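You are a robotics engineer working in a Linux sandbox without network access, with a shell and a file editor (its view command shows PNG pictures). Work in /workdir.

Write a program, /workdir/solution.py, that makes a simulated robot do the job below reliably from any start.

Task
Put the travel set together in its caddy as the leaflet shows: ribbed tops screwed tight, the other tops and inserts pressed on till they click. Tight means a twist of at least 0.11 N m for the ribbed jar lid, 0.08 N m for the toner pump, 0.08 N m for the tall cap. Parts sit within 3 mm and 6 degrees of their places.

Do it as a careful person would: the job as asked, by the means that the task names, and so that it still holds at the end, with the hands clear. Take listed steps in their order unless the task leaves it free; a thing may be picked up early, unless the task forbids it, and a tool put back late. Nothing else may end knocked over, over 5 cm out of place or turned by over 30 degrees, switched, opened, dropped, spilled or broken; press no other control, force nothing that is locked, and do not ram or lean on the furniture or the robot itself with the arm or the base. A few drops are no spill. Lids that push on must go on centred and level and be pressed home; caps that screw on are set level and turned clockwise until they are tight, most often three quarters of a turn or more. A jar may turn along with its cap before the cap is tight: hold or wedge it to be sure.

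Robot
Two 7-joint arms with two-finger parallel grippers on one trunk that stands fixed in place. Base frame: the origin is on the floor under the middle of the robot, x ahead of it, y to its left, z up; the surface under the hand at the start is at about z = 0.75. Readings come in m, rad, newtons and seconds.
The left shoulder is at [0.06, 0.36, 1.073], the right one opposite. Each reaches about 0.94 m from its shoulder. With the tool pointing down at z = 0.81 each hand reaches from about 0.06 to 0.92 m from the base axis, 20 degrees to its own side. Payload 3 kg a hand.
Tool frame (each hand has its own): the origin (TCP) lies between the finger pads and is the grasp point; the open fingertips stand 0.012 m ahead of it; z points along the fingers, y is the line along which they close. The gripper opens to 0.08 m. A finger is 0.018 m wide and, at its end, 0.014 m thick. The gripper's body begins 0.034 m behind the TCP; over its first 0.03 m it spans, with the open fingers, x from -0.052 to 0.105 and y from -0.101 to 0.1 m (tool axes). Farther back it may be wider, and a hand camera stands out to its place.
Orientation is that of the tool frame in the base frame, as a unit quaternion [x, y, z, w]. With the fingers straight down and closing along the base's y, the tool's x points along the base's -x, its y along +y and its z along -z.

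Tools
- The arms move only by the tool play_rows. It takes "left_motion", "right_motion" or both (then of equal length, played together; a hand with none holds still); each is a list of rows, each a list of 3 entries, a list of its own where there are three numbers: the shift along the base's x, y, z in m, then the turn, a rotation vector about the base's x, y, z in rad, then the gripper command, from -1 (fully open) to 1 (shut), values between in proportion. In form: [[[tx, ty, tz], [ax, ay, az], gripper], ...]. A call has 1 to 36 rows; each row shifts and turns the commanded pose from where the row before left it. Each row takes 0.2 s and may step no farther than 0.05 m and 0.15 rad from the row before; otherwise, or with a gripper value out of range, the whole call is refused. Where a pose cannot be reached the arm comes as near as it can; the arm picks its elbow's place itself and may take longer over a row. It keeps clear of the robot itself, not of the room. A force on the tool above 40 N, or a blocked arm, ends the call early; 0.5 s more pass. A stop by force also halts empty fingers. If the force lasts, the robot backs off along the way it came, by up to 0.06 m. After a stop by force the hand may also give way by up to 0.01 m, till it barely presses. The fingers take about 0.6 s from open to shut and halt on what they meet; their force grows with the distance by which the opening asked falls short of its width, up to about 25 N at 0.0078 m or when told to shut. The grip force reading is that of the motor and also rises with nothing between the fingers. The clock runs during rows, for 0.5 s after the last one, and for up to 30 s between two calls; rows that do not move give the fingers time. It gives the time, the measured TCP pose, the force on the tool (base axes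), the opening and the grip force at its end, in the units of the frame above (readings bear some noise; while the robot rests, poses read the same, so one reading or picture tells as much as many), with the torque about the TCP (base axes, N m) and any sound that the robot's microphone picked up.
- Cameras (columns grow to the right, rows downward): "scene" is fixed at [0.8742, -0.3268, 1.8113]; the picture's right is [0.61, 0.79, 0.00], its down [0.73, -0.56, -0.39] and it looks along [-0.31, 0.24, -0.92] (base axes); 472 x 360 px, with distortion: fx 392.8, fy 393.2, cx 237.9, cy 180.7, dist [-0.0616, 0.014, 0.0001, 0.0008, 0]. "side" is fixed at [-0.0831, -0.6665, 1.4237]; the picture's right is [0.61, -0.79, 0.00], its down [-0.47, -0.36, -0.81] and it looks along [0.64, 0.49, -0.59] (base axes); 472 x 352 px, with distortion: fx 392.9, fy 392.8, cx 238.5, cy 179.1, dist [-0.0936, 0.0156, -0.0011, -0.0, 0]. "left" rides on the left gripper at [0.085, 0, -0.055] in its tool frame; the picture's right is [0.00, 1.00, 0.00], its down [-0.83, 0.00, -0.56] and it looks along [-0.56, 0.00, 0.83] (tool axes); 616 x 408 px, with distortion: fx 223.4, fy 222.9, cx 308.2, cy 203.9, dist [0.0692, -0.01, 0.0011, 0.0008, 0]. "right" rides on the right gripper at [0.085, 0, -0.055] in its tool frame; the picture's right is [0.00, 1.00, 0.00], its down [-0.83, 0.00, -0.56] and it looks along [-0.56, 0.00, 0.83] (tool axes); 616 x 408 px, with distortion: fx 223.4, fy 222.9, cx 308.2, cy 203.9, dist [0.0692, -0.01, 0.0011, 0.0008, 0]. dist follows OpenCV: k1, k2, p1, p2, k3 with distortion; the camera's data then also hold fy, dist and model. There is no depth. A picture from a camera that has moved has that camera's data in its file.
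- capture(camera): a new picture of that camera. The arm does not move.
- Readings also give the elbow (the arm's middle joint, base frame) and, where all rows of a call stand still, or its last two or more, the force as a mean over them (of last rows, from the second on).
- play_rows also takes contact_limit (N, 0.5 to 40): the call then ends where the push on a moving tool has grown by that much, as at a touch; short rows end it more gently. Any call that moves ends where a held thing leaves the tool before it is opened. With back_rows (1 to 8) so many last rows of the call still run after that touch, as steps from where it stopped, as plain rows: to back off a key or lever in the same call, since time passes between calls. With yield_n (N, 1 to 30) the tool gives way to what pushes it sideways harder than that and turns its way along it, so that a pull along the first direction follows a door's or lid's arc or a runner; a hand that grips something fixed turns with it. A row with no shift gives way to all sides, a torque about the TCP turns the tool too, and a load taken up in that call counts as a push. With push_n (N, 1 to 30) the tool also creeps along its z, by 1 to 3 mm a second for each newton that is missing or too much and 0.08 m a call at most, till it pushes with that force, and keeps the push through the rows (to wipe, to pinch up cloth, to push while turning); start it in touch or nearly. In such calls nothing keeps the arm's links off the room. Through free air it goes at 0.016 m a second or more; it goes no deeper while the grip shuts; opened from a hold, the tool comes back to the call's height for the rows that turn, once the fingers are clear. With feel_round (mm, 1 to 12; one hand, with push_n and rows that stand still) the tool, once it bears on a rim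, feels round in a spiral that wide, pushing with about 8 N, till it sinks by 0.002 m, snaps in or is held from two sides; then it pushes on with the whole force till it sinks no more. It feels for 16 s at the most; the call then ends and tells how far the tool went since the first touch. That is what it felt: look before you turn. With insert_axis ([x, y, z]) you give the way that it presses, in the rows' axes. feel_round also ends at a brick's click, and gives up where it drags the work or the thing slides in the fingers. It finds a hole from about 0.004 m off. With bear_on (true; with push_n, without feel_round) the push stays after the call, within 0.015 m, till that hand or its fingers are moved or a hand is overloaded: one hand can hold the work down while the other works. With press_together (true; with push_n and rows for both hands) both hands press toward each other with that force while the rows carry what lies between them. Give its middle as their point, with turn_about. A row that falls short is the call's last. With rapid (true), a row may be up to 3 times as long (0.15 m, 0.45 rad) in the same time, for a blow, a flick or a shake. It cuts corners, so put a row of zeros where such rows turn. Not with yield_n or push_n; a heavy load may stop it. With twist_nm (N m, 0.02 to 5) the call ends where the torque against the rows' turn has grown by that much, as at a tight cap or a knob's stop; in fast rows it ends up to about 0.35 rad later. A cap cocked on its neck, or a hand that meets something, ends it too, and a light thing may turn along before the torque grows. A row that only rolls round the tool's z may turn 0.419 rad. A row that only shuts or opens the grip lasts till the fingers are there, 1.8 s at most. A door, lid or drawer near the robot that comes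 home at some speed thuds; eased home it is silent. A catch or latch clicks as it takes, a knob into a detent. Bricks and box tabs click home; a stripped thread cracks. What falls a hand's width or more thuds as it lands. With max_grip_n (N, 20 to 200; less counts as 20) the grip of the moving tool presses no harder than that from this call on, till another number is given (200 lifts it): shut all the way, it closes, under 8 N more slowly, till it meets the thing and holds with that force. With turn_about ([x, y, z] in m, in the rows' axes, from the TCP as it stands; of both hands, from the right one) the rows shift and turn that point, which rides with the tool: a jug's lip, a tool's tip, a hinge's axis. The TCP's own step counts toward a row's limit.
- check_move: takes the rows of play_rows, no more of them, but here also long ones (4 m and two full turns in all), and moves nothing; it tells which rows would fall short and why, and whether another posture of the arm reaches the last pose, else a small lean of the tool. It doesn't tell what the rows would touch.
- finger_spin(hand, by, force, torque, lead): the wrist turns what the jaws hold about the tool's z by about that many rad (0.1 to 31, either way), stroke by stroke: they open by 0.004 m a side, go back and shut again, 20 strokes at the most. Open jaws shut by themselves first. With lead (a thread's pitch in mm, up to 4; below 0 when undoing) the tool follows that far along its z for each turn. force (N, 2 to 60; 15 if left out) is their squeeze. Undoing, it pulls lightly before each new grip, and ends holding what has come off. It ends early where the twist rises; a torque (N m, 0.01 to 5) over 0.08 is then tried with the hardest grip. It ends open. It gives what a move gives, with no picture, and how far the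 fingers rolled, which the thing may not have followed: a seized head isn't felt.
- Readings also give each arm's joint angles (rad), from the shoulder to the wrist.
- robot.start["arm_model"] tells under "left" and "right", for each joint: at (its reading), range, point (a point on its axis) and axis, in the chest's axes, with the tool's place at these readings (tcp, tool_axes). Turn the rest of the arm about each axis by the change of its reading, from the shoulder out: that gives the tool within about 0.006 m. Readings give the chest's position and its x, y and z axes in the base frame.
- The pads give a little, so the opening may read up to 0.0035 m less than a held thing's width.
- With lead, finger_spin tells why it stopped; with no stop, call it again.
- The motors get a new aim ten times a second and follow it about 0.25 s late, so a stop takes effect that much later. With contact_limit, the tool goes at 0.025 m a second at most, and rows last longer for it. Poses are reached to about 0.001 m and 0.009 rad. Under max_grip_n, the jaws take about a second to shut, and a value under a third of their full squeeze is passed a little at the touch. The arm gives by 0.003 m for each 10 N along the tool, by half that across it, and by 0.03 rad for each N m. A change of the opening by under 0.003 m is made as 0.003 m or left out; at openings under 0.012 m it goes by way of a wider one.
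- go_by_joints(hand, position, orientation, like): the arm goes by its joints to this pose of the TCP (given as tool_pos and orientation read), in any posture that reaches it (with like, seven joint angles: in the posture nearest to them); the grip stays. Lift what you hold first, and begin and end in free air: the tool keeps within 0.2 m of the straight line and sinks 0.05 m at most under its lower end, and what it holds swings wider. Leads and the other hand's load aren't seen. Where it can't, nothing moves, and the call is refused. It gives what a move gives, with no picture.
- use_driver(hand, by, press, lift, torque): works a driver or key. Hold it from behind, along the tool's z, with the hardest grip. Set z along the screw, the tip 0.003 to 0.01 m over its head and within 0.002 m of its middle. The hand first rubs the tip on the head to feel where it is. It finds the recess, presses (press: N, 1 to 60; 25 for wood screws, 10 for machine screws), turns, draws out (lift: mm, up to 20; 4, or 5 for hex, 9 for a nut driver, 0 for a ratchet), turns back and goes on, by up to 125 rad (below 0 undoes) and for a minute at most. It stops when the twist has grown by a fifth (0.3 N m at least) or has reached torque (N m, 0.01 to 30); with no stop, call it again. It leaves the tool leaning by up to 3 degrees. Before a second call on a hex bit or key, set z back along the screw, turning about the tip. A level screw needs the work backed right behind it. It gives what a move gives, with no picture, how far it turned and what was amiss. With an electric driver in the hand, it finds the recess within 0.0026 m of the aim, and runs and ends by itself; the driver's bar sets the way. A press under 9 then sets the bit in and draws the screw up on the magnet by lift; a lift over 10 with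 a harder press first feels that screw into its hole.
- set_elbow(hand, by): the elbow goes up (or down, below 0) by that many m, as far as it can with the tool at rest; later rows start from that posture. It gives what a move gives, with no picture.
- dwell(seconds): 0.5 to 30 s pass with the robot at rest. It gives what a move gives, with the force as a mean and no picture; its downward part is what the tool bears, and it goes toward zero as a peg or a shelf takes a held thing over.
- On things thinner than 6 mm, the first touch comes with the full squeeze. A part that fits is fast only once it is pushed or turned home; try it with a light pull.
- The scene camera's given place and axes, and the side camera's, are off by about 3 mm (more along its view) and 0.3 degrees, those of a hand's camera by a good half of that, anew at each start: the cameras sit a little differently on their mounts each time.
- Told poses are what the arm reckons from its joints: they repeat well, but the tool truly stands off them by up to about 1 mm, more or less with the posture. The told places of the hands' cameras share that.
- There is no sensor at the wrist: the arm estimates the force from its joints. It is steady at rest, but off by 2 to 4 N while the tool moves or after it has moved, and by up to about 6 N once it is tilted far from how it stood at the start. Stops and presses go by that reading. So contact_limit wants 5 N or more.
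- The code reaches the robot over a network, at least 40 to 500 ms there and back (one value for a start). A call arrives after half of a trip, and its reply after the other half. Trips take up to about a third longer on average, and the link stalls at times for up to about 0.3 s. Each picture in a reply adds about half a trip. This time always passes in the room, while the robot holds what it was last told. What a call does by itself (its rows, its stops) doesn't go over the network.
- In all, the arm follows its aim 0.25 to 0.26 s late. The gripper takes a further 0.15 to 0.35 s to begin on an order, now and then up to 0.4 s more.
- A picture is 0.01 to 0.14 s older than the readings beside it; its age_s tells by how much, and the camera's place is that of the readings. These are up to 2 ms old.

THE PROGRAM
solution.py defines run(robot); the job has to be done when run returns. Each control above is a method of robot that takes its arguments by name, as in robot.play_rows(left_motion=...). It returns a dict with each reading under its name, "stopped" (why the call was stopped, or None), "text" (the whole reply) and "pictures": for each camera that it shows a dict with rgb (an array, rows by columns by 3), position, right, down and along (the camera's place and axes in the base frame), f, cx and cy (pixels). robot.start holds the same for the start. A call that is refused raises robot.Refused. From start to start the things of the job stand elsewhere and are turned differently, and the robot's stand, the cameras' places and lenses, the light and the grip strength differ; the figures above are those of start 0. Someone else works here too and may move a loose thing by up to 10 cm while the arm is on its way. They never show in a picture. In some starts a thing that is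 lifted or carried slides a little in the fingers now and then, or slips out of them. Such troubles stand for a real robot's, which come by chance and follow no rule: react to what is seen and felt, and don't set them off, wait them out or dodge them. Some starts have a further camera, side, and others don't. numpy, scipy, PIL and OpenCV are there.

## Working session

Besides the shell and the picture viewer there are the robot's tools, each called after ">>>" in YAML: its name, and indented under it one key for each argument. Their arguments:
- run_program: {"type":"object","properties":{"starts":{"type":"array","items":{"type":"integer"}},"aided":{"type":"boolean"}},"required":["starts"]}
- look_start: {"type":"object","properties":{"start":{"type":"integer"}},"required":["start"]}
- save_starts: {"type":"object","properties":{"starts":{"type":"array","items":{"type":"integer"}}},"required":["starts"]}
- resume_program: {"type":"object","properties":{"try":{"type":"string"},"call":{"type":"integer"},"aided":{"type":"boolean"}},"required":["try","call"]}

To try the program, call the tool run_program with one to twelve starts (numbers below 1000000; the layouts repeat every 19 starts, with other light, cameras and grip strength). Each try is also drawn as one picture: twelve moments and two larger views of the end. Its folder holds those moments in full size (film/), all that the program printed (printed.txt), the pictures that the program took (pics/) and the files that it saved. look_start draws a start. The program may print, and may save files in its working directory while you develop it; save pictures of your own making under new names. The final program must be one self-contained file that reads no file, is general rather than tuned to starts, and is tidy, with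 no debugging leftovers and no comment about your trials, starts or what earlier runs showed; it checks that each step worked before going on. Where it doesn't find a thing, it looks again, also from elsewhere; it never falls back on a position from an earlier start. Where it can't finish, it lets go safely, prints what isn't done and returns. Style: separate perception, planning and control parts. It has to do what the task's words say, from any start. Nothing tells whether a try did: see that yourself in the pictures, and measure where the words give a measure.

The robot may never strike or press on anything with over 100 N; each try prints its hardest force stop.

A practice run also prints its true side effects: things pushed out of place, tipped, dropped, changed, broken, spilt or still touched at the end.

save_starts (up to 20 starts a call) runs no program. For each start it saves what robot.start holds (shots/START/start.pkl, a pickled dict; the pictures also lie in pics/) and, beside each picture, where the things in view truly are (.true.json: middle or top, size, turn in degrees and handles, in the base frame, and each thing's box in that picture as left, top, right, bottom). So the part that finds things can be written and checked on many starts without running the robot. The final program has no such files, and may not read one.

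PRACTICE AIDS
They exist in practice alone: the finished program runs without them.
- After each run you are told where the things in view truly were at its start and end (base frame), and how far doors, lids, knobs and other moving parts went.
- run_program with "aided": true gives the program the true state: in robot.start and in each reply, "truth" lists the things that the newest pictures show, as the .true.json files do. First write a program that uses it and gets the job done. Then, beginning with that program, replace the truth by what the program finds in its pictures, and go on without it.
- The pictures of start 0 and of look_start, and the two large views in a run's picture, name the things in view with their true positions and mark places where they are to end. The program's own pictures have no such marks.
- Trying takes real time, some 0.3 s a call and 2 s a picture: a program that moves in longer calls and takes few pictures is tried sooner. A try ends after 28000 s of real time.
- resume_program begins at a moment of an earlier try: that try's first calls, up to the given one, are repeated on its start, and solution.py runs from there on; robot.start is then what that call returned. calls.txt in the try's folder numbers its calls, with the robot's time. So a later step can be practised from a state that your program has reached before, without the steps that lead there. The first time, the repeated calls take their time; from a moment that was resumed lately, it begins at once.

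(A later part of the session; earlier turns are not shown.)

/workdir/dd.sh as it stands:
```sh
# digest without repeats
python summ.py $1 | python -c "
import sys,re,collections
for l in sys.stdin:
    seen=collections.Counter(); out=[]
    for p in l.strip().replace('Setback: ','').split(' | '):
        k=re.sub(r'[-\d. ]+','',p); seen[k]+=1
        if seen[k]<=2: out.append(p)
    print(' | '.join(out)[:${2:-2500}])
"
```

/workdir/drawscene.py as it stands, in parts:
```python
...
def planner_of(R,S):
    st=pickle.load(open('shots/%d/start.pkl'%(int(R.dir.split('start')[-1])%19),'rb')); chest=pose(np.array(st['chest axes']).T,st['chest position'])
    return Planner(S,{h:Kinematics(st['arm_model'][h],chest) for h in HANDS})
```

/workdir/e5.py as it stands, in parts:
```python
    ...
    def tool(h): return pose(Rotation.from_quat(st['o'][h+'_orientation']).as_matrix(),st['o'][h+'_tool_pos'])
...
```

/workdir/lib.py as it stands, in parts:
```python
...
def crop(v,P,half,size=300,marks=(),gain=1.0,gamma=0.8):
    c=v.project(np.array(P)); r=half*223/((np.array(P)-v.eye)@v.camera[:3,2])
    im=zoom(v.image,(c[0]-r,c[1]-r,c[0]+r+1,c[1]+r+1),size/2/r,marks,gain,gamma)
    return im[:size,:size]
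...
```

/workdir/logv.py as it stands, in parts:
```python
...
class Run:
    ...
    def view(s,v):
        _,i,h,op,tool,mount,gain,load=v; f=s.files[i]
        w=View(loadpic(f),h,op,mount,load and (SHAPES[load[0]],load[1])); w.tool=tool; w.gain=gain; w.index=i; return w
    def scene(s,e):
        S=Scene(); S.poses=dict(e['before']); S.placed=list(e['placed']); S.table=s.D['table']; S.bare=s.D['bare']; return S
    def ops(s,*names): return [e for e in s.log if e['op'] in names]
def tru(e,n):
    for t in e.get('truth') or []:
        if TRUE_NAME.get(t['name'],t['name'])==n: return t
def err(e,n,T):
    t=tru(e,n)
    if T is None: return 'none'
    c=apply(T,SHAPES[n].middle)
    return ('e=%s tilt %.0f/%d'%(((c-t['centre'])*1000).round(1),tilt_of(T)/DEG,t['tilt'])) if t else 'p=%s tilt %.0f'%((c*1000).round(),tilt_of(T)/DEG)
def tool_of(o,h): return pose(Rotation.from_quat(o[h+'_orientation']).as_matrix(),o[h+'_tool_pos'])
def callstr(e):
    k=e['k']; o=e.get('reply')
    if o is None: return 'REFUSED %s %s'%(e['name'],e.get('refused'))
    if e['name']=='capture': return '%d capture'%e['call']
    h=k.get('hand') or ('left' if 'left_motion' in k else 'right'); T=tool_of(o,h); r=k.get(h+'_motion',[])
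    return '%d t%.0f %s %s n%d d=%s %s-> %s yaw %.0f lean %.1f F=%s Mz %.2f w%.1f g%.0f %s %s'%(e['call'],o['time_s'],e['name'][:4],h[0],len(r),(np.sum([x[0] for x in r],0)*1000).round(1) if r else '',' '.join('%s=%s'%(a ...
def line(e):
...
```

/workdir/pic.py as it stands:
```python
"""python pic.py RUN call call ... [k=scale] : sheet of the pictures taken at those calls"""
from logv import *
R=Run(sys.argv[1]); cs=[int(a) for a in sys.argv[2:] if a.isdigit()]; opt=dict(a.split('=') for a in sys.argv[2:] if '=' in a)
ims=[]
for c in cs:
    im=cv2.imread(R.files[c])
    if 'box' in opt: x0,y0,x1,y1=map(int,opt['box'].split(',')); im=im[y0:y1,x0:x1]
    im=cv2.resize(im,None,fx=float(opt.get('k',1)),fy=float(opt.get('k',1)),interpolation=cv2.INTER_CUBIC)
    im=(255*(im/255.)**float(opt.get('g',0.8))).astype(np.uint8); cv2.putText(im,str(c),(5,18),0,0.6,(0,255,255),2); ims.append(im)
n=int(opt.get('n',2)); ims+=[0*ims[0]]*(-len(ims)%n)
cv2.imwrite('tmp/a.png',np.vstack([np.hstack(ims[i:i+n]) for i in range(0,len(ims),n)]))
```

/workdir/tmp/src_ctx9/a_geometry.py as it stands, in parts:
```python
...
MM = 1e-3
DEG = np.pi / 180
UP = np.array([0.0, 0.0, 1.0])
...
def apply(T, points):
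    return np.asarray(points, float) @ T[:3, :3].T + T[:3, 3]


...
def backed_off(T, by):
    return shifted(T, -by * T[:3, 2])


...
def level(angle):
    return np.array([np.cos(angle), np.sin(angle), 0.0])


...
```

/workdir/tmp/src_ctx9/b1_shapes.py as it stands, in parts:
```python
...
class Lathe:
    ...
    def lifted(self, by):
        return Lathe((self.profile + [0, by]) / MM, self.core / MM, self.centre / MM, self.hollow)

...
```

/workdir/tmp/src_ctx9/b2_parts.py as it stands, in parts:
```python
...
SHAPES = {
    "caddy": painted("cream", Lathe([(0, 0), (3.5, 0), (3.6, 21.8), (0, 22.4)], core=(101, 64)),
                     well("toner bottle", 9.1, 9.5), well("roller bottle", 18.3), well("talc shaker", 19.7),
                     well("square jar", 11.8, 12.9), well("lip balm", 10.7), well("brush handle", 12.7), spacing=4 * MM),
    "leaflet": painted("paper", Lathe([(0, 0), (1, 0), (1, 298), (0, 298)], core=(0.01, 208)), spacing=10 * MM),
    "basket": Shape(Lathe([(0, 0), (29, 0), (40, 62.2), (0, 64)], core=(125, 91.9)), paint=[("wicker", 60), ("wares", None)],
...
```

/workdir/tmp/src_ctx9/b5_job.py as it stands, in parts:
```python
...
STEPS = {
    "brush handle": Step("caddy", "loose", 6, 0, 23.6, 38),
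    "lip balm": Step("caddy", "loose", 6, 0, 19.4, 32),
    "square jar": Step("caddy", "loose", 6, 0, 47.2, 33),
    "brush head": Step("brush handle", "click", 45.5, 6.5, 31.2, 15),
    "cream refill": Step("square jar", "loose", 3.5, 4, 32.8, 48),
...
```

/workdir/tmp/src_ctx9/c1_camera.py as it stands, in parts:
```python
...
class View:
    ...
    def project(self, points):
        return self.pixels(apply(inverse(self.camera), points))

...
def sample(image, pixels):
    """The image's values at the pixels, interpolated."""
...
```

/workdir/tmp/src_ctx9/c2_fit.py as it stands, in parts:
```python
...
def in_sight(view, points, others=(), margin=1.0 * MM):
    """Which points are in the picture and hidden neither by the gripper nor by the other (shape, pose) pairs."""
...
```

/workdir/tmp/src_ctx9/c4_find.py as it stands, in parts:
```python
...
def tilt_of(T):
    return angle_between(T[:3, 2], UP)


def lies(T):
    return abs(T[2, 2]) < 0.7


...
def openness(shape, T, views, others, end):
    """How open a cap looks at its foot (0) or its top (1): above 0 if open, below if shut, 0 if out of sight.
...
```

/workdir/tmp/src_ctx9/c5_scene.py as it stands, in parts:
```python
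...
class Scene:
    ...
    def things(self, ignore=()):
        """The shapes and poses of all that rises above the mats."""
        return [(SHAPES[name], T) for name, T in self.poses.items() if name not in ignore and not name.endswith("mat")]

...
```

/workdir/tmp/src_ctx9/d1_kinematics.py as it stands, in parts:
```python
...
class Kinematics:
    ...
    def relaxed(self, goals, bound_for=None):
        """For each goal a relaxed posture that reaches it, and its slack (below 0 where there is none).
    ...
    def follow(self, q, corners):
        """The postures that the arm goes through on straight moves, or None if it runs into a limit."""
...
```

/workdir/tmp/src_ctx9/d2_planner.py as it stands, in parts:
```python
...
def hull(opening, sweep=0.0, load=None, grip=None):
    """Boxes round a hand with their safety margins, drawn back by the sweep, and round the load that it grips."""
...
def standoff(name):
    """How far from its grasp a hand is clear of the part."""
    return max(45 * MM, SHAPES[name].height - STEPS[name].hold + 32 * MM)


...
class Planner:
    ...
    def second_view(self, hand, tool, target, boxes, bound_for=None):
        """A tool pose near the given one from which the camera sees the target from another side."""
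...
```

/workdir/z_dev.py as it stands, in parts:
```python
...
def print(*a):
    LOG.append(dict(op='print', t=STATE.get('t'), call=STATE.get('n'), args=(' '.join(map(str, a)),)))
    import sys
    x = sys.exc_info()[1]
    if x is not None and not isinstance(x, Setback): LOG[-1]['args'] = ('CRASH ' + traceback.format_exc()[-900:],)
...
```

View /workdir/runs/033_start13/film.png

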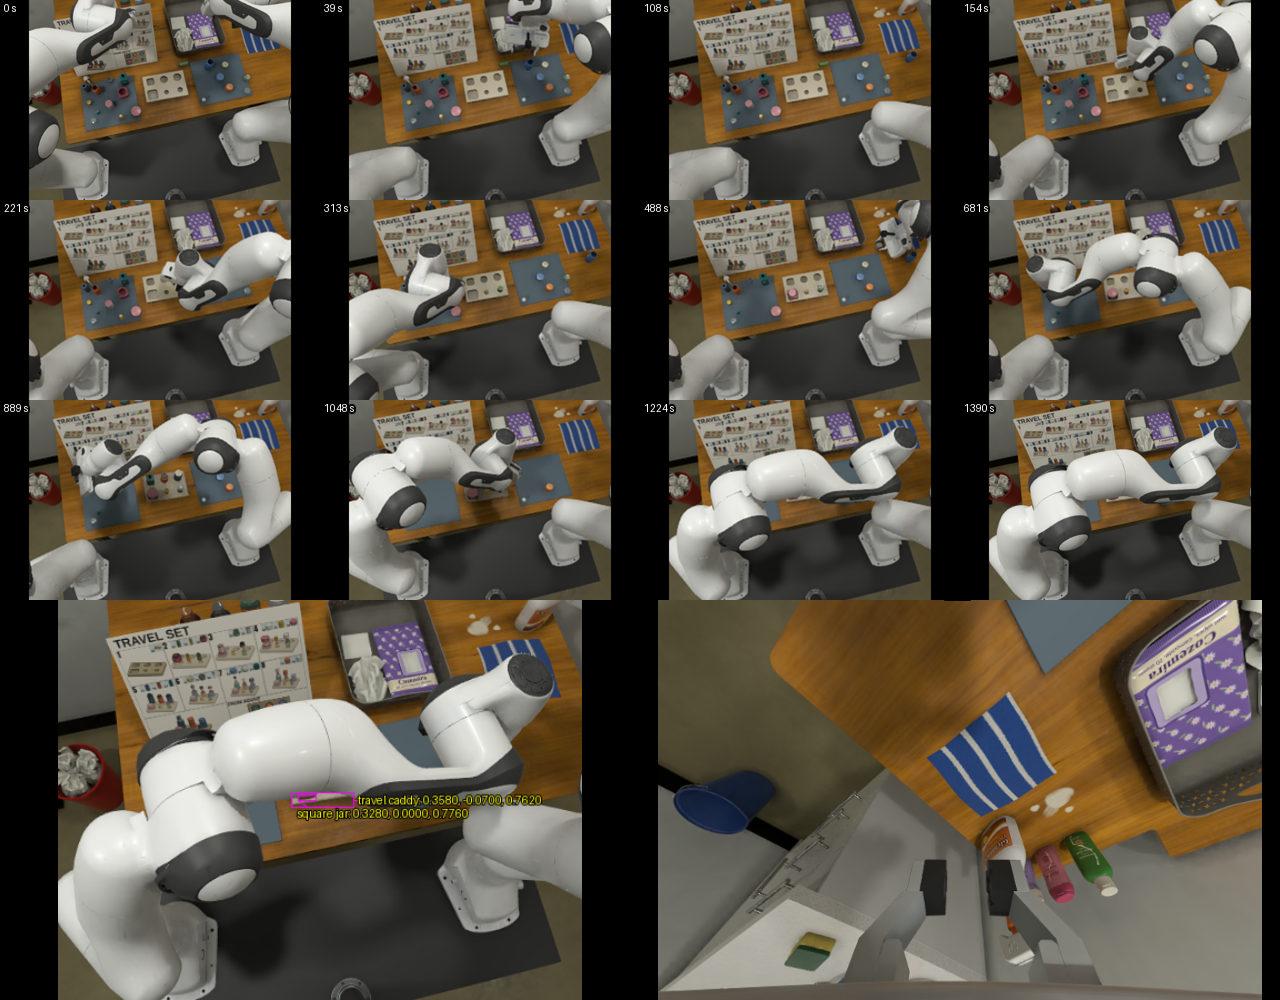

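```bash
cd /workdir && cat > t.py <<'EOF'
from drawscene import *
R=Run('33_13')
for e in R.log:
    if e['op']=='call' and e.get('call') in (584,586) : print(e['reply']['left hand out of reach, approached as far as the arm can'])
R=Run('33_55'); es=[e for e in R.ops('next_move') if e['call']>=594][:1]
for e in es:
    S=R.scene(e); P=planner_of(R,S); print(line(e)); tool=e['result'][3]; print(tool.round(2), S.poses['narrow cover'].round(3))
    o=[c for c in R.log if c['op']=='call' and c.get('call',0)<=595 and c['name']!='capture' and 'reply' in c][-1]['reply']; print(callstr([c for c in R.log if c['op']=='call' and c.get('call',0)==595][0]))
    h='left'; q=np.array(o[h+'_joint angles']); start=tool_of(o,h); print(q,start[:3,3]); K=P.kinematics[h]; name='narrow cover'
    hover=backed_off(tool,standoff(name)); aside=P.second_view(h,hover,apply(S.poses[name],SHAPES[name].heart),hull(0.05),tool); print(aside[:3,3],hover[:3,3],K.relaxed(tool),K.relaxed(aside,tool),K.relaxed(hover,tool))
    w=K.relaxed(aside,tool)[0][0]
    for height in np.arange(0.94,1.15,0.05):
        a,b=P.lifted(h,start,height),P.lifted(h,aside,height); up,down=K.follow(q,[start,a]),K.follow(w,[aside,b]); print(height,up is None,down is None,b[:3,3])
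EOF
python t.py; python logv.py 33_50 55 110 | cut -c1-200 | grep -v "grip_seen\|follow"; python logv.py 33_53 304 345 c | grep -v capture | cut -c1-200
```

```text
row 13 (row 13: the arm would meet the other arm; short by 0.01 m and 0.07 rad)
row 1 (row 1: the arm would meet the other arm; short by 0.009 m and 0.07 rad)
594 t1069 next_move narrow cover -> narrow cover left lean 14 w26 seat cpu 0
[[-0.38 -0.9   0.21  0.36]
 [-0.93  0.36 -0.13  0.4 ]
 [ 0.04 -0.24 -0.97  0.77]
 [ 0.    0.    0.    1.  ]] [[ 0.98  0.02 -0.21  0.37]
 [ 0.    0.99  0.13  0.4 ]
 [ 0.21 -0.13  0.97  0.75]
 [ 0.    0.    0.    1.  ]]
595 t1075 play r n23 d=[ -56.8 -575.   214.3] -> [ 419.3 -619.4 1099.9] yaw -40 lean 0.4 F=[0 2 0] Mz -0.31 w26.4 g0  
[-0.54 -0.34 -0.08  2.35 -0.03  1.13  0.1 ] [0.42 0.62 1.1 ]
[0.35 0.41 0.88] [0.35 0.41 0.82] (array([[ 0.1 ,  0.25, -0.06,  2.75,  2.04,  0.15, -0.8 ]]), array([0.58])) (array([[-0.14, -0.36,  0.09,  3.04,  0.77,  0.25,  0.4 ]]), array([-1.])) (array([[ 0.04,  0.02,  0.01,  2.91,  1.64,  0.12, -0.38]]), array([0.26]))
0.94 False False [0.42 0.43 0.94]
0.99 False False [0.44 0.43 0.99]
1.04 False True [0.44 0.43 1.04]
1.09 False True [0.44 0.43 1.09]
1.1400000000000001 False True [0.44 0.43 1.14]
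0 t0 survey [] True (53s)
57 t137 feel_in short 0.1 tol 5.7 calls 1
63 t146 measure_seated lip balm e=[-0.4  0.2 -1.3] tilt 1/0
63 t146 next_move square jar -> square jar left lean 30 w47 floor cpu 4
69 t163 confirm square jar True: e=[ 0.4 -1.4 -0.1] tilt 0/0 -> e=[0.5 0.  0.1] tilt 0/0
72 t170 set_down ['left', 'floor']  (12s)
79 t182 next_move square jar -> square jar left lean 0 w47 floor cpu 2
83 t190 confirm square jar True: e=[ 0.  -0.   0.3] tilt 0/0 -> e=[ 1.4 -0.6 -0.3] tilt 0/0
86 t198 set_down ['left', 'floor']  (10s)
93 t208 next_move square jar -> square jar left lean 0 w47 floor cpu 2
99 t221 confirm square jar True: e=[ 1.  -0.   0.3] tilt 0/0 -> e=[-1.  -0.2 -0.2] tilt 0/0
102 t228 set_down ['left', 'floor']  (11s)
109 t239 next_move square jar -> square jar left lean 15 w47 floor cpu 3
0 t0 survey [] True (46s)
      REFUSED go_by_joints it found no way there; nothing moved
      304 t539 play l n2 d=[0. 0. 0.] -> [581.1 161.3 816.1] yaw -160 lean 15.0 F=[ 1 -1  1] Mz -0.18 w18.7 g0  
304 t539 next_move toner pump -> toner pump left lean 50 w27 neck cpu 4
      305 t545 play l n4 d=[  0.    0.  123.6] -> [581.2 161.2 940.1] yaw -160 lean 15.0 F=[ 2 -1  1] Mz -0.20 w18.7 g0  
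      306 t549 go_b l n0 d= -> [604.6 244.1 939.8] yaw 20 lean 49.9 F=[0 0 1] Mz -0.12 w18.7 g0  
      307 t551 play l n6 d=[   0.2    0.3 -121.3] -> [605.4 244.7 818.7] yaw 20 lean 50.0 F=[ 1 -1  2] Mz -0.09 w18.7 g0  
      309 t552 play l n4 d=[ 23.7 -65.9 -15. ] -> [628.8 178.6 804.3] yaw 20 lean 50.0 F=[0 0 2] Mz -0.01 w44.6 g0  
310 t552 confirm toner pump True: e=[-0.4  0.4  0.5] tilt 90/89 -> e=[-0.5 -0.2  0.1] tilt 90/89
      311 t556 play l n4 d=[-33.2 -12.7 -30.2] conta=8-> [594.8 166.3 773.5] yaw 20 lean 50.1 F=[0 0 2] Mz 0.08 w44.6 g0  
      312 t558 play l n2 d=[0. 0. 0.] -> [595.  166.3 773.6] yaw 20 lean 50.1 F=[0 0 2] Mz 0.02 w25.7 g41  
      313 t559 play l n2 d=[ 0.  0. 20.] -> [595.2 166.3 793.6] yaw 20 lean 50.1 F=[0 0 1] Mz -0.13 w25.7 g41  
313 t559 insert ['left', 'neck']  (14s)
      314 t564 play l n21 d=[ 174.  -339.5  155.9] -> [ 769.5 -173.6  949.6] yaw -71 lean 40.2 F=[ 1 -2  0] Mz -0.08 w25.7 g41  
      316 t565 play l n4 d=[-66.4 -22.4 -15. ] -> [ 703.2 -195.6  935.1] yaw -72 lean 40.1 F=[ 1 -1  1] Mz 0.00 w25.7 g41  
317 t565 grip_seen toner pump d=[0. 0. 0.] rot 0.0
317 t565 follow_socket toner pump True caddy [-0.2  1.2 -0.4] e=[-0.2  0.4 -0.8] tilt  toner bottle [-0.2  2.  -1. ] e=[ 0.   0.9 -0. ] tilt 
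      318 t567 play l n3 d=[  0.6   1.9 -16.2] -> [ 704.  -193.9  918.8] yaw -71 lean 40.2 F=[ 1 -2  0] Mz -0.03 w25.7 g41  
318 t567 feel_in short -1.0 tol 20.0 calls 1
      319 t573 play l n26 d=[ -0.1  -0.  -63.2] conta=7-> [ 704.  -193.7  855.4] yaw -71 lean 40.2 F=[ 0 -1  0] Mz 0.06 w25.7 g41  
      320 t574 play l n2 d=[0. 0. 0.] -> [ 704.1 -193.7  855.5] yaw -71 lean 39.6 F=[ 1 -1  0] Mz -0.03 w58.7 g0  
      321 t575 play l n2 d=[-9.5 28.  35.2] -> [ 694.1 -165.4  890.5] yaw -71 lean 39.7 F=[ 0 -1 -1] Mz -0.05 w58.7 g0  
      322 t577 play l n2 d=[0. 0. 0.] -> [ 694.3 -165.2  890.7] yaw -71 lean 39.7 F=[ 0 -1 -1] Mz -0.07 w18.7 g0  
322 t577 next_move toner pump -> toner pump right lean 0 w27 seat cpu 0
      323 t584 play l n28 d=[-274.2  785.7  209.4] -> [ 420.   618.5 1101. ] yaw 40 lean 0.2 F=[ 0 -1  1] Mz -0.20 w18.7 g0  
      324 t589 play r n21 d=[ 318.9  472.1 -189.1] -> [ 738.4 -148.   911.1] yaw 56 lean 0.1 F=[0 0 0] Mz -0.04 w18.2 g0  
      326 t590 play r n4 d=[-33.5 -49.8 -15.1] -> [ 704.4 -198.6  894.9] yaw 56 lean 0.1 F=[-1  0  1] Mz -0.14 w45.2 g0  
327 t590 confirm toner pump True: e=[0.  0.9 0.2] tilt 0/0 -> e=[ 0.2  0.2 -0. ] tilt 0/0
      328 t597 play r n4 d=[  0.4  -0.5 -46. ] conta=8-> [ 705.5 -198.8  849.1] yaw 56 lean 0.1 F=[-1  1  0] Mz 0.08 w45.2 g0  
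      329 t598 play r n2 d=[0. 0. 0.] -> [ 705.4 -198.9  849. ] yaw 56 lean 0.2 F=[-1  1  0] Mz 0.07 w25.9 g42  
      330 t600 play r n6 d=[ 0.  0. 80.] -> [ 705.5 -198.9  929.5] yaw 56 lean 0.1 F=[-1  1 -1] Mz -0.23 w25.9 g41  
330 t600 insert ['right', 'seat']  ERR Setback('the place for the toner pump is not to be seen') (47s)
330 t600 find_socket ['right', 'seat']  ERR Setback('the place for the toner pump is not to be seen') (47s)
      331 t601 play r n4 d=[39.8 45.5 20. ] -> [ 745.3 -153.7  949.1] yaw 48 lean 0.0 F=[ 0 -1  0] Mz 0.03 w25.9 g41  
      333 t603 play r n4 d=[-40.1 -44.5 -14.9] -> [ 705.4 -197.6  934.6] yaw 48 lean 0.1 F=[-1  1  0] Mz -0.11 w25.9 g41  
334 t603 grip_seen toner pump d=[0. 0. 0.] rot 0.0
334 t603 follow_socket toner pump False caddy [ 0.7 -0.9 -0.3] e=[ 0.5 -0.5 -1.1] tilt  toner bottle [ 0.8 -1.8 -0.5] e=[  0.8  -1.8 -85.5] ti
      335 t605 play r n4 d=[-33.4 -32.5 -13.4] -> [ 672.1 -230.5  921.1] yaw 40 lean 9.9 F=[0 1 0] Mz -0.06 w25.9 g41  
      337 t609 play r n12 d=[ 75.1  77.8 -21.2] -> [ 747.4 -153.4  899.2] yaw 100 lean 29.9 F=[-2  0  2] Mz -0.01 w25.9 g42  
      339 t611 play r n8 d=[-137.3   64.1   -6.4] -> [609.6 -88.3 893.8] yaw 100 lean 40.0 F=[-1  1  3] Mz 0.00 w25.9 g41  
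340 t611 find_caddy [] True (0s)
      341 t614 play r n9 d=[ 93.1 -50.8  55.8] -> [ 702.7 -139.7  948.9] yaw 93 lean 0.3 F=[-1  0  0] Mz 0.05 w25.9 g42  
      343 t616 play r n4 d=[  3.3 -59.7 -14.9] -> [ 705.9 -199.7  933.6] yaw 93 lean 0.3 F=[-1  0  0] Mz 0.21 w25.9 g41  
344 t616 grip_seen toner pump d=[0. 0. 0.] rot 0.0
344 t616 follow_socket toner pump False caddy [0.  0.1 0.1] e=[ 0.8 -0.1 -0.7] tilt  toner bottle [-0.1 -0.   0.1] e=[  0.1   0.6 -85.1] ti
      345 t618 play r n5 d=[-79.3 -19.9 -24.8] -> [ 626.4 -219.5  909.2] yaw 80 lean 20.1 F=[0 0 1] Mz 0.08 w25.9 g41  
```

```bash
cd /workdir && cat > t.py <<'EOF'
from logv import *
ims=[]
for r in ('33_44','33_46'):
    R=Run(r); k=0
    for e in R.ops('orient'):
        name,vs=e['args']
        if name!='narrow cover': continue
        k+=1
        if k>4: break
        S=R.scene(e); T=S.poses[name]; V=[R.view(v) for v in vs]; t=tru(e,name)
        print(r,e['call'],'tilt %.0f'%(tilt_of(T)/DEG),'axis',T[:3,2],'true',t and (t['tilt'],t['yaw']),'foot/top',[[round(openness(SHAPES[name],T,[v],S.things((name,)),end),2) for v in V] for end in (0,1)],'flipped',e['after'][name][:3,2]@T[:3,2]<0)
        if k in (1,2,4):
            for v in V: 
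                im=crop(v,apply(T,SHAPES[name].middle),0.024,200,[(v.project(apply(T,[[0,0,0.0247]])),(255,0,0))]).copy(); cv2.putText(im,'%s %d'%(r,e['call']),(3,14),0,0.5,(255,255,0)); ims.append(im)
ims+=[0*ims[0]]*(-len(ims)%6)
cv2.imwrite('tmp/a.png',np.vstack([np.hstack(ims[i:i+6]) for i in range(0,len(ims),6)])[...,::-1])
EOF
python t.py; bash dd.sh 33_44 1500; bash dd.sh 33_46 1200
```

```text
33_44 564 tilt 88 axis [ 0.99 -0.11  0.03] true (89, 85.0) foot/top [[0.0, 0.0], [0.0, 0.25]] flipped True
33_44 602 tilt 0 axis [ 0. -0.  1.] true (180, 74.0) foot/top [[0.0, 0.0], [-0.29, -0.2]] flipped False
33_44 679 tilt 6 axis [-0.03  0.09  1.  ] true (180, 81.0) foot/top [[0.0, 0.0], [-0.24, -0.18]] flipped False
33_44 758 tilt 6 axis [0.03 0.09 1.  ] true (180, 81.0) foot/top [[0.0, 0.0], [-0.28, -0.15]] flipped False
33_46 499 tilt 90 axis [-0.02  1.    0.  ] true (89, 2.0) foot/top [[-0.02, 0.0], [0.0, 0.12]] flipped True
33_46 521 tilt 0 axis [-0.  0.  1.] true (180, -75.0) foot/top [[0.0, 0.0], [-0.24, -0.13]] flipped False
33_46 601 tilt 6 axis [0.05 0.09 0.99] true (180, -35.0) foot/top [[0.0, 0.0], [-0.47, 0.01]] flipped False
33_46 679 tilt 0 axis [ 0. -0.  1.] true (180, -68.0) foot/top [[0.0, 0.0], [-0.88, -0.05]] flipped False
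== 33_44 grip 37: 31 t75 confirm brush handle False: e=[ 0.2 -0.3  0.2] tilt 0/0 -> none | 31 the brush handle has been moved. | 31 search ('brush handle',) | 37 found brush handle e=[-0.3  0.2 -0.3] tilt 0/0 | 41 t90 confirm brush handle True: e=[-0.3  0.2 -0.3] tilt 0/0 -> e=[-3.7  2.4  0.2] tilt 13/0 | 41 the brush handle is not quite where it seemed to be. | 41 plan brush handle:  floor w24 | 97 plan square jar: toner bottle floor w35 | 169 the wide cover is not quite where it seemed to be. | screw lid True 515/450 z800 | 258 plan talc shaker:  floor w38 | 287 feel talc shaker short -0.5 x3 | 367 plan toner pump:  stand w27 | REFUSED go_by_joints | screw pump True 777/536 z815 | 476 feel talc cap short -0.9 x3 | screw cap True 565/449 z831 | 560 plan narrow cover:  floor w26 | 564 plan narrow cover:  floor w26 | 573 t1062 grip_seen narrow cover d=[ 1.3  0.  -1.6] rot 0.0 | 610 feel narrow cover short 17.9 x13 | 631 feel narrow cover short 17.9 x13 | 668 the narrow cover does not go in. | 668 put_aside ('left', 0) | 670 t1223 grip_seen narrow cover d=[ 2.3  0.  -2. ] rot 0.0 | 747 the narrow cover does not go in. | 747 put_aside ('left', 0) | 758 t1346 confirm narrow cover True: e=[ 1.  -1.   0.3] tilt 0/180 -> e=[-0.6 -0.3  2.3] tilt 6/180 | 1076 t1803 confirm narrow cover True: e=[ 1.  -1.   0.3] tilt 0/180 -> e=[0.5 0.8 2.4] tilt 7/180 | 1459 put_aside ('right', 0) | 1620 put_aside ('right', 0) | 1708 the narrow cover is not quite where it seemed to be. | 1708 plan narr
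== 33_46 grip 35: 115 feel cream refill short -2.4 x1 | screw lid True 465/450 z800 | 291 plan toner pump:  floor w27 | 307 plan toner pump:  stand w27 | screw pump True 575/540 z815 | 400 feel talc cap short -0.1 x3 | screw cap True 670/450 z831 | 492 plan narrow cover:  floor w26 | 499 plan narrow cover:  floor w26 | 529 feel narrow cover short 17.6 x13 | 550 feel narrow cover short 17.6 x13 | 587 the narrow cover does not go in. | 587 put_aside ('right', 0) | 589 t1118 grip_seen narrow cover d=[ 1.8  0.  -1.3] rot 0.0 | 601 t1140 confirm narrow cover True: e=[ 1.  -1.   0.3] tilt 0/180 -> e=[-0.4 -0.2  2.9] tilt 6/180 | 668 the narrow cover does not go in. | 668 put_aside ('left', 0) | 745 put_aside ('left', 0) | 840 t1512 grip_seen narrow cover d=[ 1.7  0.  -1.5] rot 0.0 | 979 put_aside ('right', 0) | 1222 t2114 confirm narrow cover True: e=[-1.   0.   0.3] tilt 0/180 -> e=[ 0.7 -0.5  2.9] tilt 6/180 | 3637 Not done: narrow cover.
```

View /workdir/tmp/a.png

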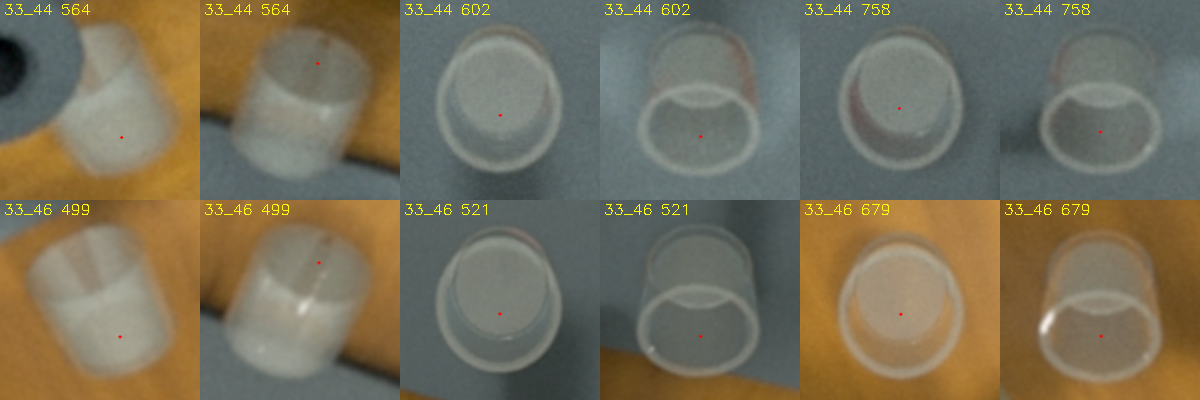

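```bash
cd /workdir && cat > t_ring.py <<'EOF'
from logv import *
def ringed(shape,T,view,others):
    ways=np.array([level(a*DEG) for a in range(0,360,15)]); radii=shape.radius+np.arange(-5,3.1,0.25)*MM
    P=apply(T,ways[:,None]*radii[:,None]+shape.height*UP); seen=in_sight(view,P[:,20],others)
    if seen.mean()<0.5: return np.nan
    b=sample(view.tones,view.project(P[seen]))[...,2]; k=7
    return float(np.median(np.minimum(b[:,k:-k]-b[:,:-2*k],b[:,k:-k]-b[:,2*k:]).max(1)))
res={}
for d in sorted(glob.glob('runs/0[23]*_start*/log.pkl')):
    n=int(d.split('/')[1][:3])
    if n<29: continue
    r='%d_%s'%(n,d.split('/')[1].split('start')[1]); R=Run(r); c=0
    for e in R.ops('confirm'):
        name,vs=e['args']
        if 'cover' not in name or name not in e['after'] or lies(e['after'][name]): continue
        c+=1
        if c>8: break
        S=R.scene(e); T=e['after'][name]; t=tru(e,name); inv=bool(t and t['tilt']>120)
        res.setdefault((name,inv),[]).append([round(ringed(SHAPES[name],T,R.view(v),S.things((name,))),2) for v in vs])
for k,v in res.items(): print(k,v)
EOF
python t_ring.py
```

```text
('wide cover', False) [[-0.0, -0.01], [-0.02, -0.01], [0.09, 0.01], [-0.0, -0.01], [0.01, 0.0], [-0.0, 0.01], [0.0, -0.01], [-0.01, 0.0], [0.0, -0.0], [0.01, -0.0], [0.11, 0.0], [0.01, 0.0], [0.0, -0.01], [-0.02, -0.02], [0.0, -0.01], [0.0, -0.01], [-0.0, -0.02], [0.0, -0.01], [-0.01, -0.02], [-0.0, -0.01], [0.02, 0.01], [0.02, -0.0]]
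('narrow cover', False) [[0.0, -0.01], [-0.0, -0.0], [0.02, 0.01], [0.0, -0.01], [0.0, -0.01], [0.01, -0.0], [-0.0, -0.01], [0.01, -0.0], [0.01, -0.01]]
('narrow cover', True) [[0.18, 0.13], [0.16, 0.14], [0.21, 0.17], [0.14, 0.15], [0.14, 0.16], [0.15, 0.18], [0.18, 0.21], [0.15, 0.19], [0.13, 0.18], [0.16, 0.17], [0.16, 0.19], [0.17, 0.18], [0.17, 0.19]]
```

```bash
cd /workdir && cat > t.py <<'EOF'
from logv import *
def trace(r,name):
    R=Run(r)
    for e in R.ops('screw_on'):
        if e['args'][1]!=name: continue
        h=e['args'][0]; out=[]; tot=0
        for c in R.log:
            if c['op']=='call' and e['call']<c.get('call',0)<=e['call1'] and c['name']=='play_rows':
                o=c['reply']; a=-sum(x[1][2] for x in c['k'][h+'_motion'])/DEG
                if 'push_n' in c['k']: tot+=a; out.append('%.0f:%.1f/%.2f%s'%(tot,o[h+'_tool_pos'][2]*1000-800,o[h+'_torque'][2],'!' if o['stopped'] else ''))
                elif abs(a)>5: out.append('<%.0f>'%a)
        print(r,name,' '.join(out))
        ys=[(c['call'],tru(c['reply'],name)['yaw'],tru(c['reply'],STEPS[name].onto)['yaw'],tru(c['reply'],'caddy') and tru(c['reply'],'caddy')['yaw']) for c in R.log if c['op']=='call' and c['name']=='capture' and c['call']>e['call']-6 and tru(c['reply'],name) and tru(c['reply'],STEPS[name].onto)]
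        print('   ',ys[:7],ys[-1])
if __name__=='__main__':
    for a in sys.argv[1:]:
        r,n=a.split(':'); trace(r,{'p':'toner pump','c':'tall cap','l':'jar lid'}[n])
EOF
cp t.py trace.py; python trace.py 33_44:p 33_13:p 33_39:c 33_42:c 33_46:c 33_44:l 33_47:p
```

```text
33_44 toner pump 155:51.8/0.13 <-282> <-8> 437:48.9/0.05! 447:48.4/0.17 457:48.2/0.13 467:48.1/0.16 477:47.9/0.04 487:48.0/0.00 497:48.0/0.05 507:47.9/0.04 517:47.8/0.12 527:47.5/0.22 537:47.4/0.22 547:47.2/-0.02 557:47.1/0.00 567:47.0/0.15 577:47.0/0.14 587:46.9/-0.03 597:46.8/0.13 607:46.7/0.14 617:46.6/-0.01 627:46.6/0.20 637:46.5/0.33 647:46.4/0.15 657:46.3/0.03 667:46.2/0.05 <-200> 677:44.9/-0.03 687:44.6/0.18 697:44.5/0.13 707:44.5/0.12 717:44.4/0.13 727:44.1/0.10 737:44.0/0.23 747:43.7/0.05 757:43.4/0.23 767:43.2/0.07 777:42.1/0.04
    [(397, 87.0, -84.0, -85.0), (399, 87.0, -84.0, -85.0), (455, -94.0, -89.0, -85.0), (463, -92.0, -88.0, -85.0), (466, -92.0, -88.0, -85.0), (468, -92.0, -88.0, -85.0), (473, -92.0, -88.0, -85.0)] (3394, -89.0, -85.0, -86.0)
33_13 toner pump 160:50.5/-0.14 <-282> <-8> 442:48.2/0.02! 452:47.9/-0.03 462:47.8/-0.13 472:47.7/-0.20 482:47.5/-0.06 492:47.4/-0.16 502:47.3/-0.09 512:47.3/-0.13 522:47.1/-0.08 532:47.0/-0.17 542:47.0/-0.17 552:46.7/-0.29 562:46.7/-0.22 572:46.6/-0.16 582:46.5/-0.15 592:46.4/-0.22 602:46.3/-0.11 612:46.2/-0.08 622:46.2/-0.07 632:46.1/-0.11 642:46.1/-0.11 652:46.0/0.05 662:45.8/-0.21 672:45.7/-0.13 682:45.6/-0.19 692:45.5/-0.18 702:45.4/-0.17 <-200> 712:45.1/-0.02 722:45.1/-0.16 732:44.9/-0.16 742:44.8/-0.04 752:44.6/0.03 762:44.6/-0.11 772:44.4/-0.15 782:44.3/-0.05 792:44.2/0.05 802:44.1/0.05 812:43.9/0.22 822:43.8/0.21 832:43.7/0.34 842:42.7/0.32 852:41.3/0.10
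    [(493, -103.0, -93.0, -93.0), (495, -102.0, -93.0, -93.0), (558, 74.0, -97.0, -93.0), (566, 76.0, -94.0, -93.0), (568, 76.0, -94.0, -93.0), (570, 76.0, -94.0, -93.0), (575, 76.0, -94.0, -93.0)] (577, 76.0, -94.0, -93.0)
33_39 tall cap 125:43.1/0.18 <-282> <-8> 407:42.7/0.34! 437:41.9/0.19 467:41.6/-0.01 497:41.1/0.23 527:40.8/0.24 557:40.6/0.27 587:40.5/0.32 617:40.1/0.16 <-278> 647:39.6/0.22 677:39.3/0.22 707:39.1/0.40 737:39.0/0.40 767:39.0/0.50 797:39.2/0.42
    [(481, 62.0, -138.0, 20.0), (518, -162.0, 90.0, 20.0), (521, -162.0, 90.0, 20.0), (523, -162.0, 90.0, 20.0), (528, -162.0, 90.0, 20.0), (530, -162.0, 90.0, 20.0)] (530, -162.0, 90.0, 20.0)
33_42 tall cap 180:46.3/-0.07 <-282> <-8> 415:40.4/-0.06 <-235> 445:39.6/-0.10 475:39.3/0.01 505:39.0/0.06 535:38.8/-0.06 565:38.5/0.08 595:38.3/-0.02 625:38.0/-0.12 655:37.7/0.06 685:37.8/-0.07 <-270> 715:39.8/0.17 745:39.8/-0.03 775:39.9/0.08
    [(510, -102.0, 52.0, -94.0), (512, -102.0, 52.0, -94.0), (552, -155.0, -94.0, -94.0), (554, -155.0, -94.0, -94.0), (556, -155.0, -94.0, -94.0), (561, -155.0, -94.0, -94.0), (563, -155.0, -94.0, -94.0)] (563, -155.0, -94.0, -94.0)
33_46 tall cap 160:44.4/0.10! 190:43.8/-0.15 220:43.6/0.05 250:43.3/0.12 280:43.2/0.03 <-277> 310:42.4/0.06 340:42.1/0.05 370:41.7/-0.08 400:41.4/-0.07 430:41.2/-0.03 460:40.7/-0.04 490:40.4/-0.03 520:40.0/-0.09 550:39.8/-0.20 <-270> 580:40.2/-0.03 610:40.1/-0.01 640:40.1/0.10 670:40.0/0.12
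    [(453, 127.0, 65.0, -91.0), (455, 127.0, 65.0, -91.0), (492, -33.0, -5.0, -91.0), (495, -33.0, -5.0, -91.0), (499, -33.0, -5.0, -91.0), (501, -33.0, -5.0, -91.0), (503, -33.0, -5.0, -91.0)] (3631, -34.0, -6.0, -93.0)
33_44 jar lid 150:10.4/0.20 <-282> <-8> 415:9.4/0.14 425:9.3/0.18 435:9.2/0.27 <-200> 445:9.7/0.30 455:9.6/0.20 465:9.1/0.50 475:9.1/0.37 485:9.2/0.77 495:9.0/0.40 505:8.9/0.22 515:7.8/0.42
    [(216, -152.0, 5.0, -83.0), (218, -152.0, 5.0, -83.0), (250, 113.0, 0.0, -85.0), (258, 117.0, 4.0, -85.0), (261, 117.0, 4.0, -85.0), (263, 117.0, 4.0, -85.0), (270, 117.0, 4.0, -85.0)] (3394, 116.0, 3.0, -86.0)
33_47 toner pump 150:50.3/0.11 <-285> 435:45.1/0.06 <-270> 505:44.1/0.01 515:43.8/0.07 525:43.6/-0.02 535:43.5/0.15 545:43.3/0.12 555:42.6/0.22 565:41.4/0.38
    [(382, 65.0, -12.0, -101.0), (384, 65.0, -12.0, -101.0), (412, -120.0, -17.0, -101.0), (420, -114.0, -12.0, -101.0), (423, -114.0, -12.0, -101.0), (425, -114.0, -12.0, -101.0), (430, -114.0, -12.0, -101.0)] (526, -114.0, -12.0, -102.0)
```

```bash
cd /workdir && python logv.py 33_55 312 345 c | grep -v capture | cut -c1-170 | head -24; python pic.py 33_55 319 321 340 342 box=200,190,420,360 k=1.4 n=4
```

```text
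0 t0 survey [] True (44s)
      313 t580 play r n4 d=[-21.4 -61.1 -15. ] -> [ 387.8 -160.7  819.1] yaw 66 lean 4.6 F=[-1  0  0] Mz -0.07 w49.6 g0  
314 t580 confirm sifter True: p=[ 385. -156.  762.] tilt 5 -> p=[ 385. -155.  763.] tilt 8
      315 t583 play r n4 d=[ -2.1   3.2 -44. ] conta=8-> [ 385.6 -157.   775. ] yaw 66 lean 7.6 F=[-2  1  1] Mz -0.11 w49.6 g0  
      316 t585 play r n2 d=[0. 0. 0.] -> [ 385.1 -157.1  775.1] yaw 66 lean 7.6 F=[-2  1 -1] Mz -0.12 w30.7 g31  
      317 t586 play r n2 d=[ 0.  0. 20.] -> [ 385.3 -157.1  794.7] yaw 66 lean 7.6 F=[-2  1 -2] Mz -0.18 w30.7 g31  
317 t586 insert ['right', 'seat']  ERR Setback('the sifter does not go in') (89s)
      318 t588 play r n10 d=[  7.4 196.4  82.2] -> [392.6  38.8 876.9] yaw 111 lean 0.2 F=[-1  1  1] Mz 0.03 w30.7 g31  
      320 t590 play r n4 d=[ 20.8 -55.9 -14.9] -> [413.7 -17.8 862.3] yaw 111 lean 0.2 F=[-1  2  1] Mz 0.02 w30.7 g32  
321 t590 grip_seen sifter d=[0. 0. 0.] rot 0.0
321 t590 follow_socket sifter True caddy [ 1.   1.  -1.2] e=[-0.3  0.1 -1.4] tilt  talc shaker [ 0.3  0.6 -1.9] e=[ 0.   0.9 -1.1] tilt 
      322 t592 play r n3 d=[  0.4   1.  -17. ] -> [413.9 -16.1 845.2] yaw 111 lean 0.2 F=[-2  1  1] Mz -0.23 w30.7 g31  
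322 t592 feel_in short 4.8 tol 2.0 calls 13
      323 t594 play r n9 d=[  0.    0.  -12.4] conta=7-> [414.6 -15.7 841.4] yaw 111 lean 0.2 F=[-3  2  3] Mz -0.13 w30.7 g30 stopped in row 7 (right hand): the force 
      324 t595 play r n3 d=[-0.3 -1.2  2.8] -> [413.6 -17.  843.1] yaw 111 lean 0.6 F=[-1  3  0] Mz -0.17 w30.7 g31  
      325 t597 play r n8 d=[  0.2   0.  -10.9] conta=7-> [414.2 -17.  840.7] yaw 111 lean 0.5 F=[-1  2  3] Mz -0.13 w30.7 g31 stopped in row 5 (right hand): the force 
      326 t598 play r n3 d=[-0.5  1.8  2.7] -> [412.9 -15.5 843.1] yaw 110 lean 0.2 F=[1 1 1] Mz -0.03 w30.7 g32  
      327 t599 play r n7 d=[  0.2   0.1 -10.4] conta=7-> [413.6 -15.4 841.1] yaw 110 lean 0.2 F=[2 1 2] Mz -0.06 w30.7 g32 stopped in row 5 (right hand): the force 
      328 t600 play r n3 d=[ 1.3 -0.8  2.2] -> [414.3 -17.1 842.9] yaw 111 lean 0.4 F=[-2  1  0] Mz -0.12 w30.7 g31  
      329 t602 play r n7 d=[  0.2   0.3 -10.3] conta=7-> [415.  -15.9 840.8] yaw 111 lean 0.5 F=[-1  0  2] Mz -0.15 w30.7 g31 stopped in row 5 (right hand): the force 
      330 t603 play r n3 d=[-1.9 -0.   2.3] -> [412.3 -15.7 842.4] yaw 111 lean 0.3 F=[-1  1 -1] Mz -0.16 w30.7 g30  
      331 t605 play r n7 d=[  0.2  -0.1 -10. ] conta=7-> [413.3 -15.6 840.9] yaw 111 lean 0.3 F=[-1  1  2] Mz -0.09 w30.7 g31 stopped in row 5 (right hand): the force 
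      332 t606 play r n3 d=[1.3 0.2 2.2] -> [413.8 -16.7 842.9] yaw 111 lean 0.1 F=[-1  2  0] Mz -0.10 w30.7 g31  
      333 t608 play r n7 d=[  0.2   0.4 -10.1] conta=7-> [414.4 -15.4 840.9] yaw 111 lean 0.2 F=[0 3 2] Mz -0.22 w30.7 g31 stopped in row 5 (right hand): the force 
```

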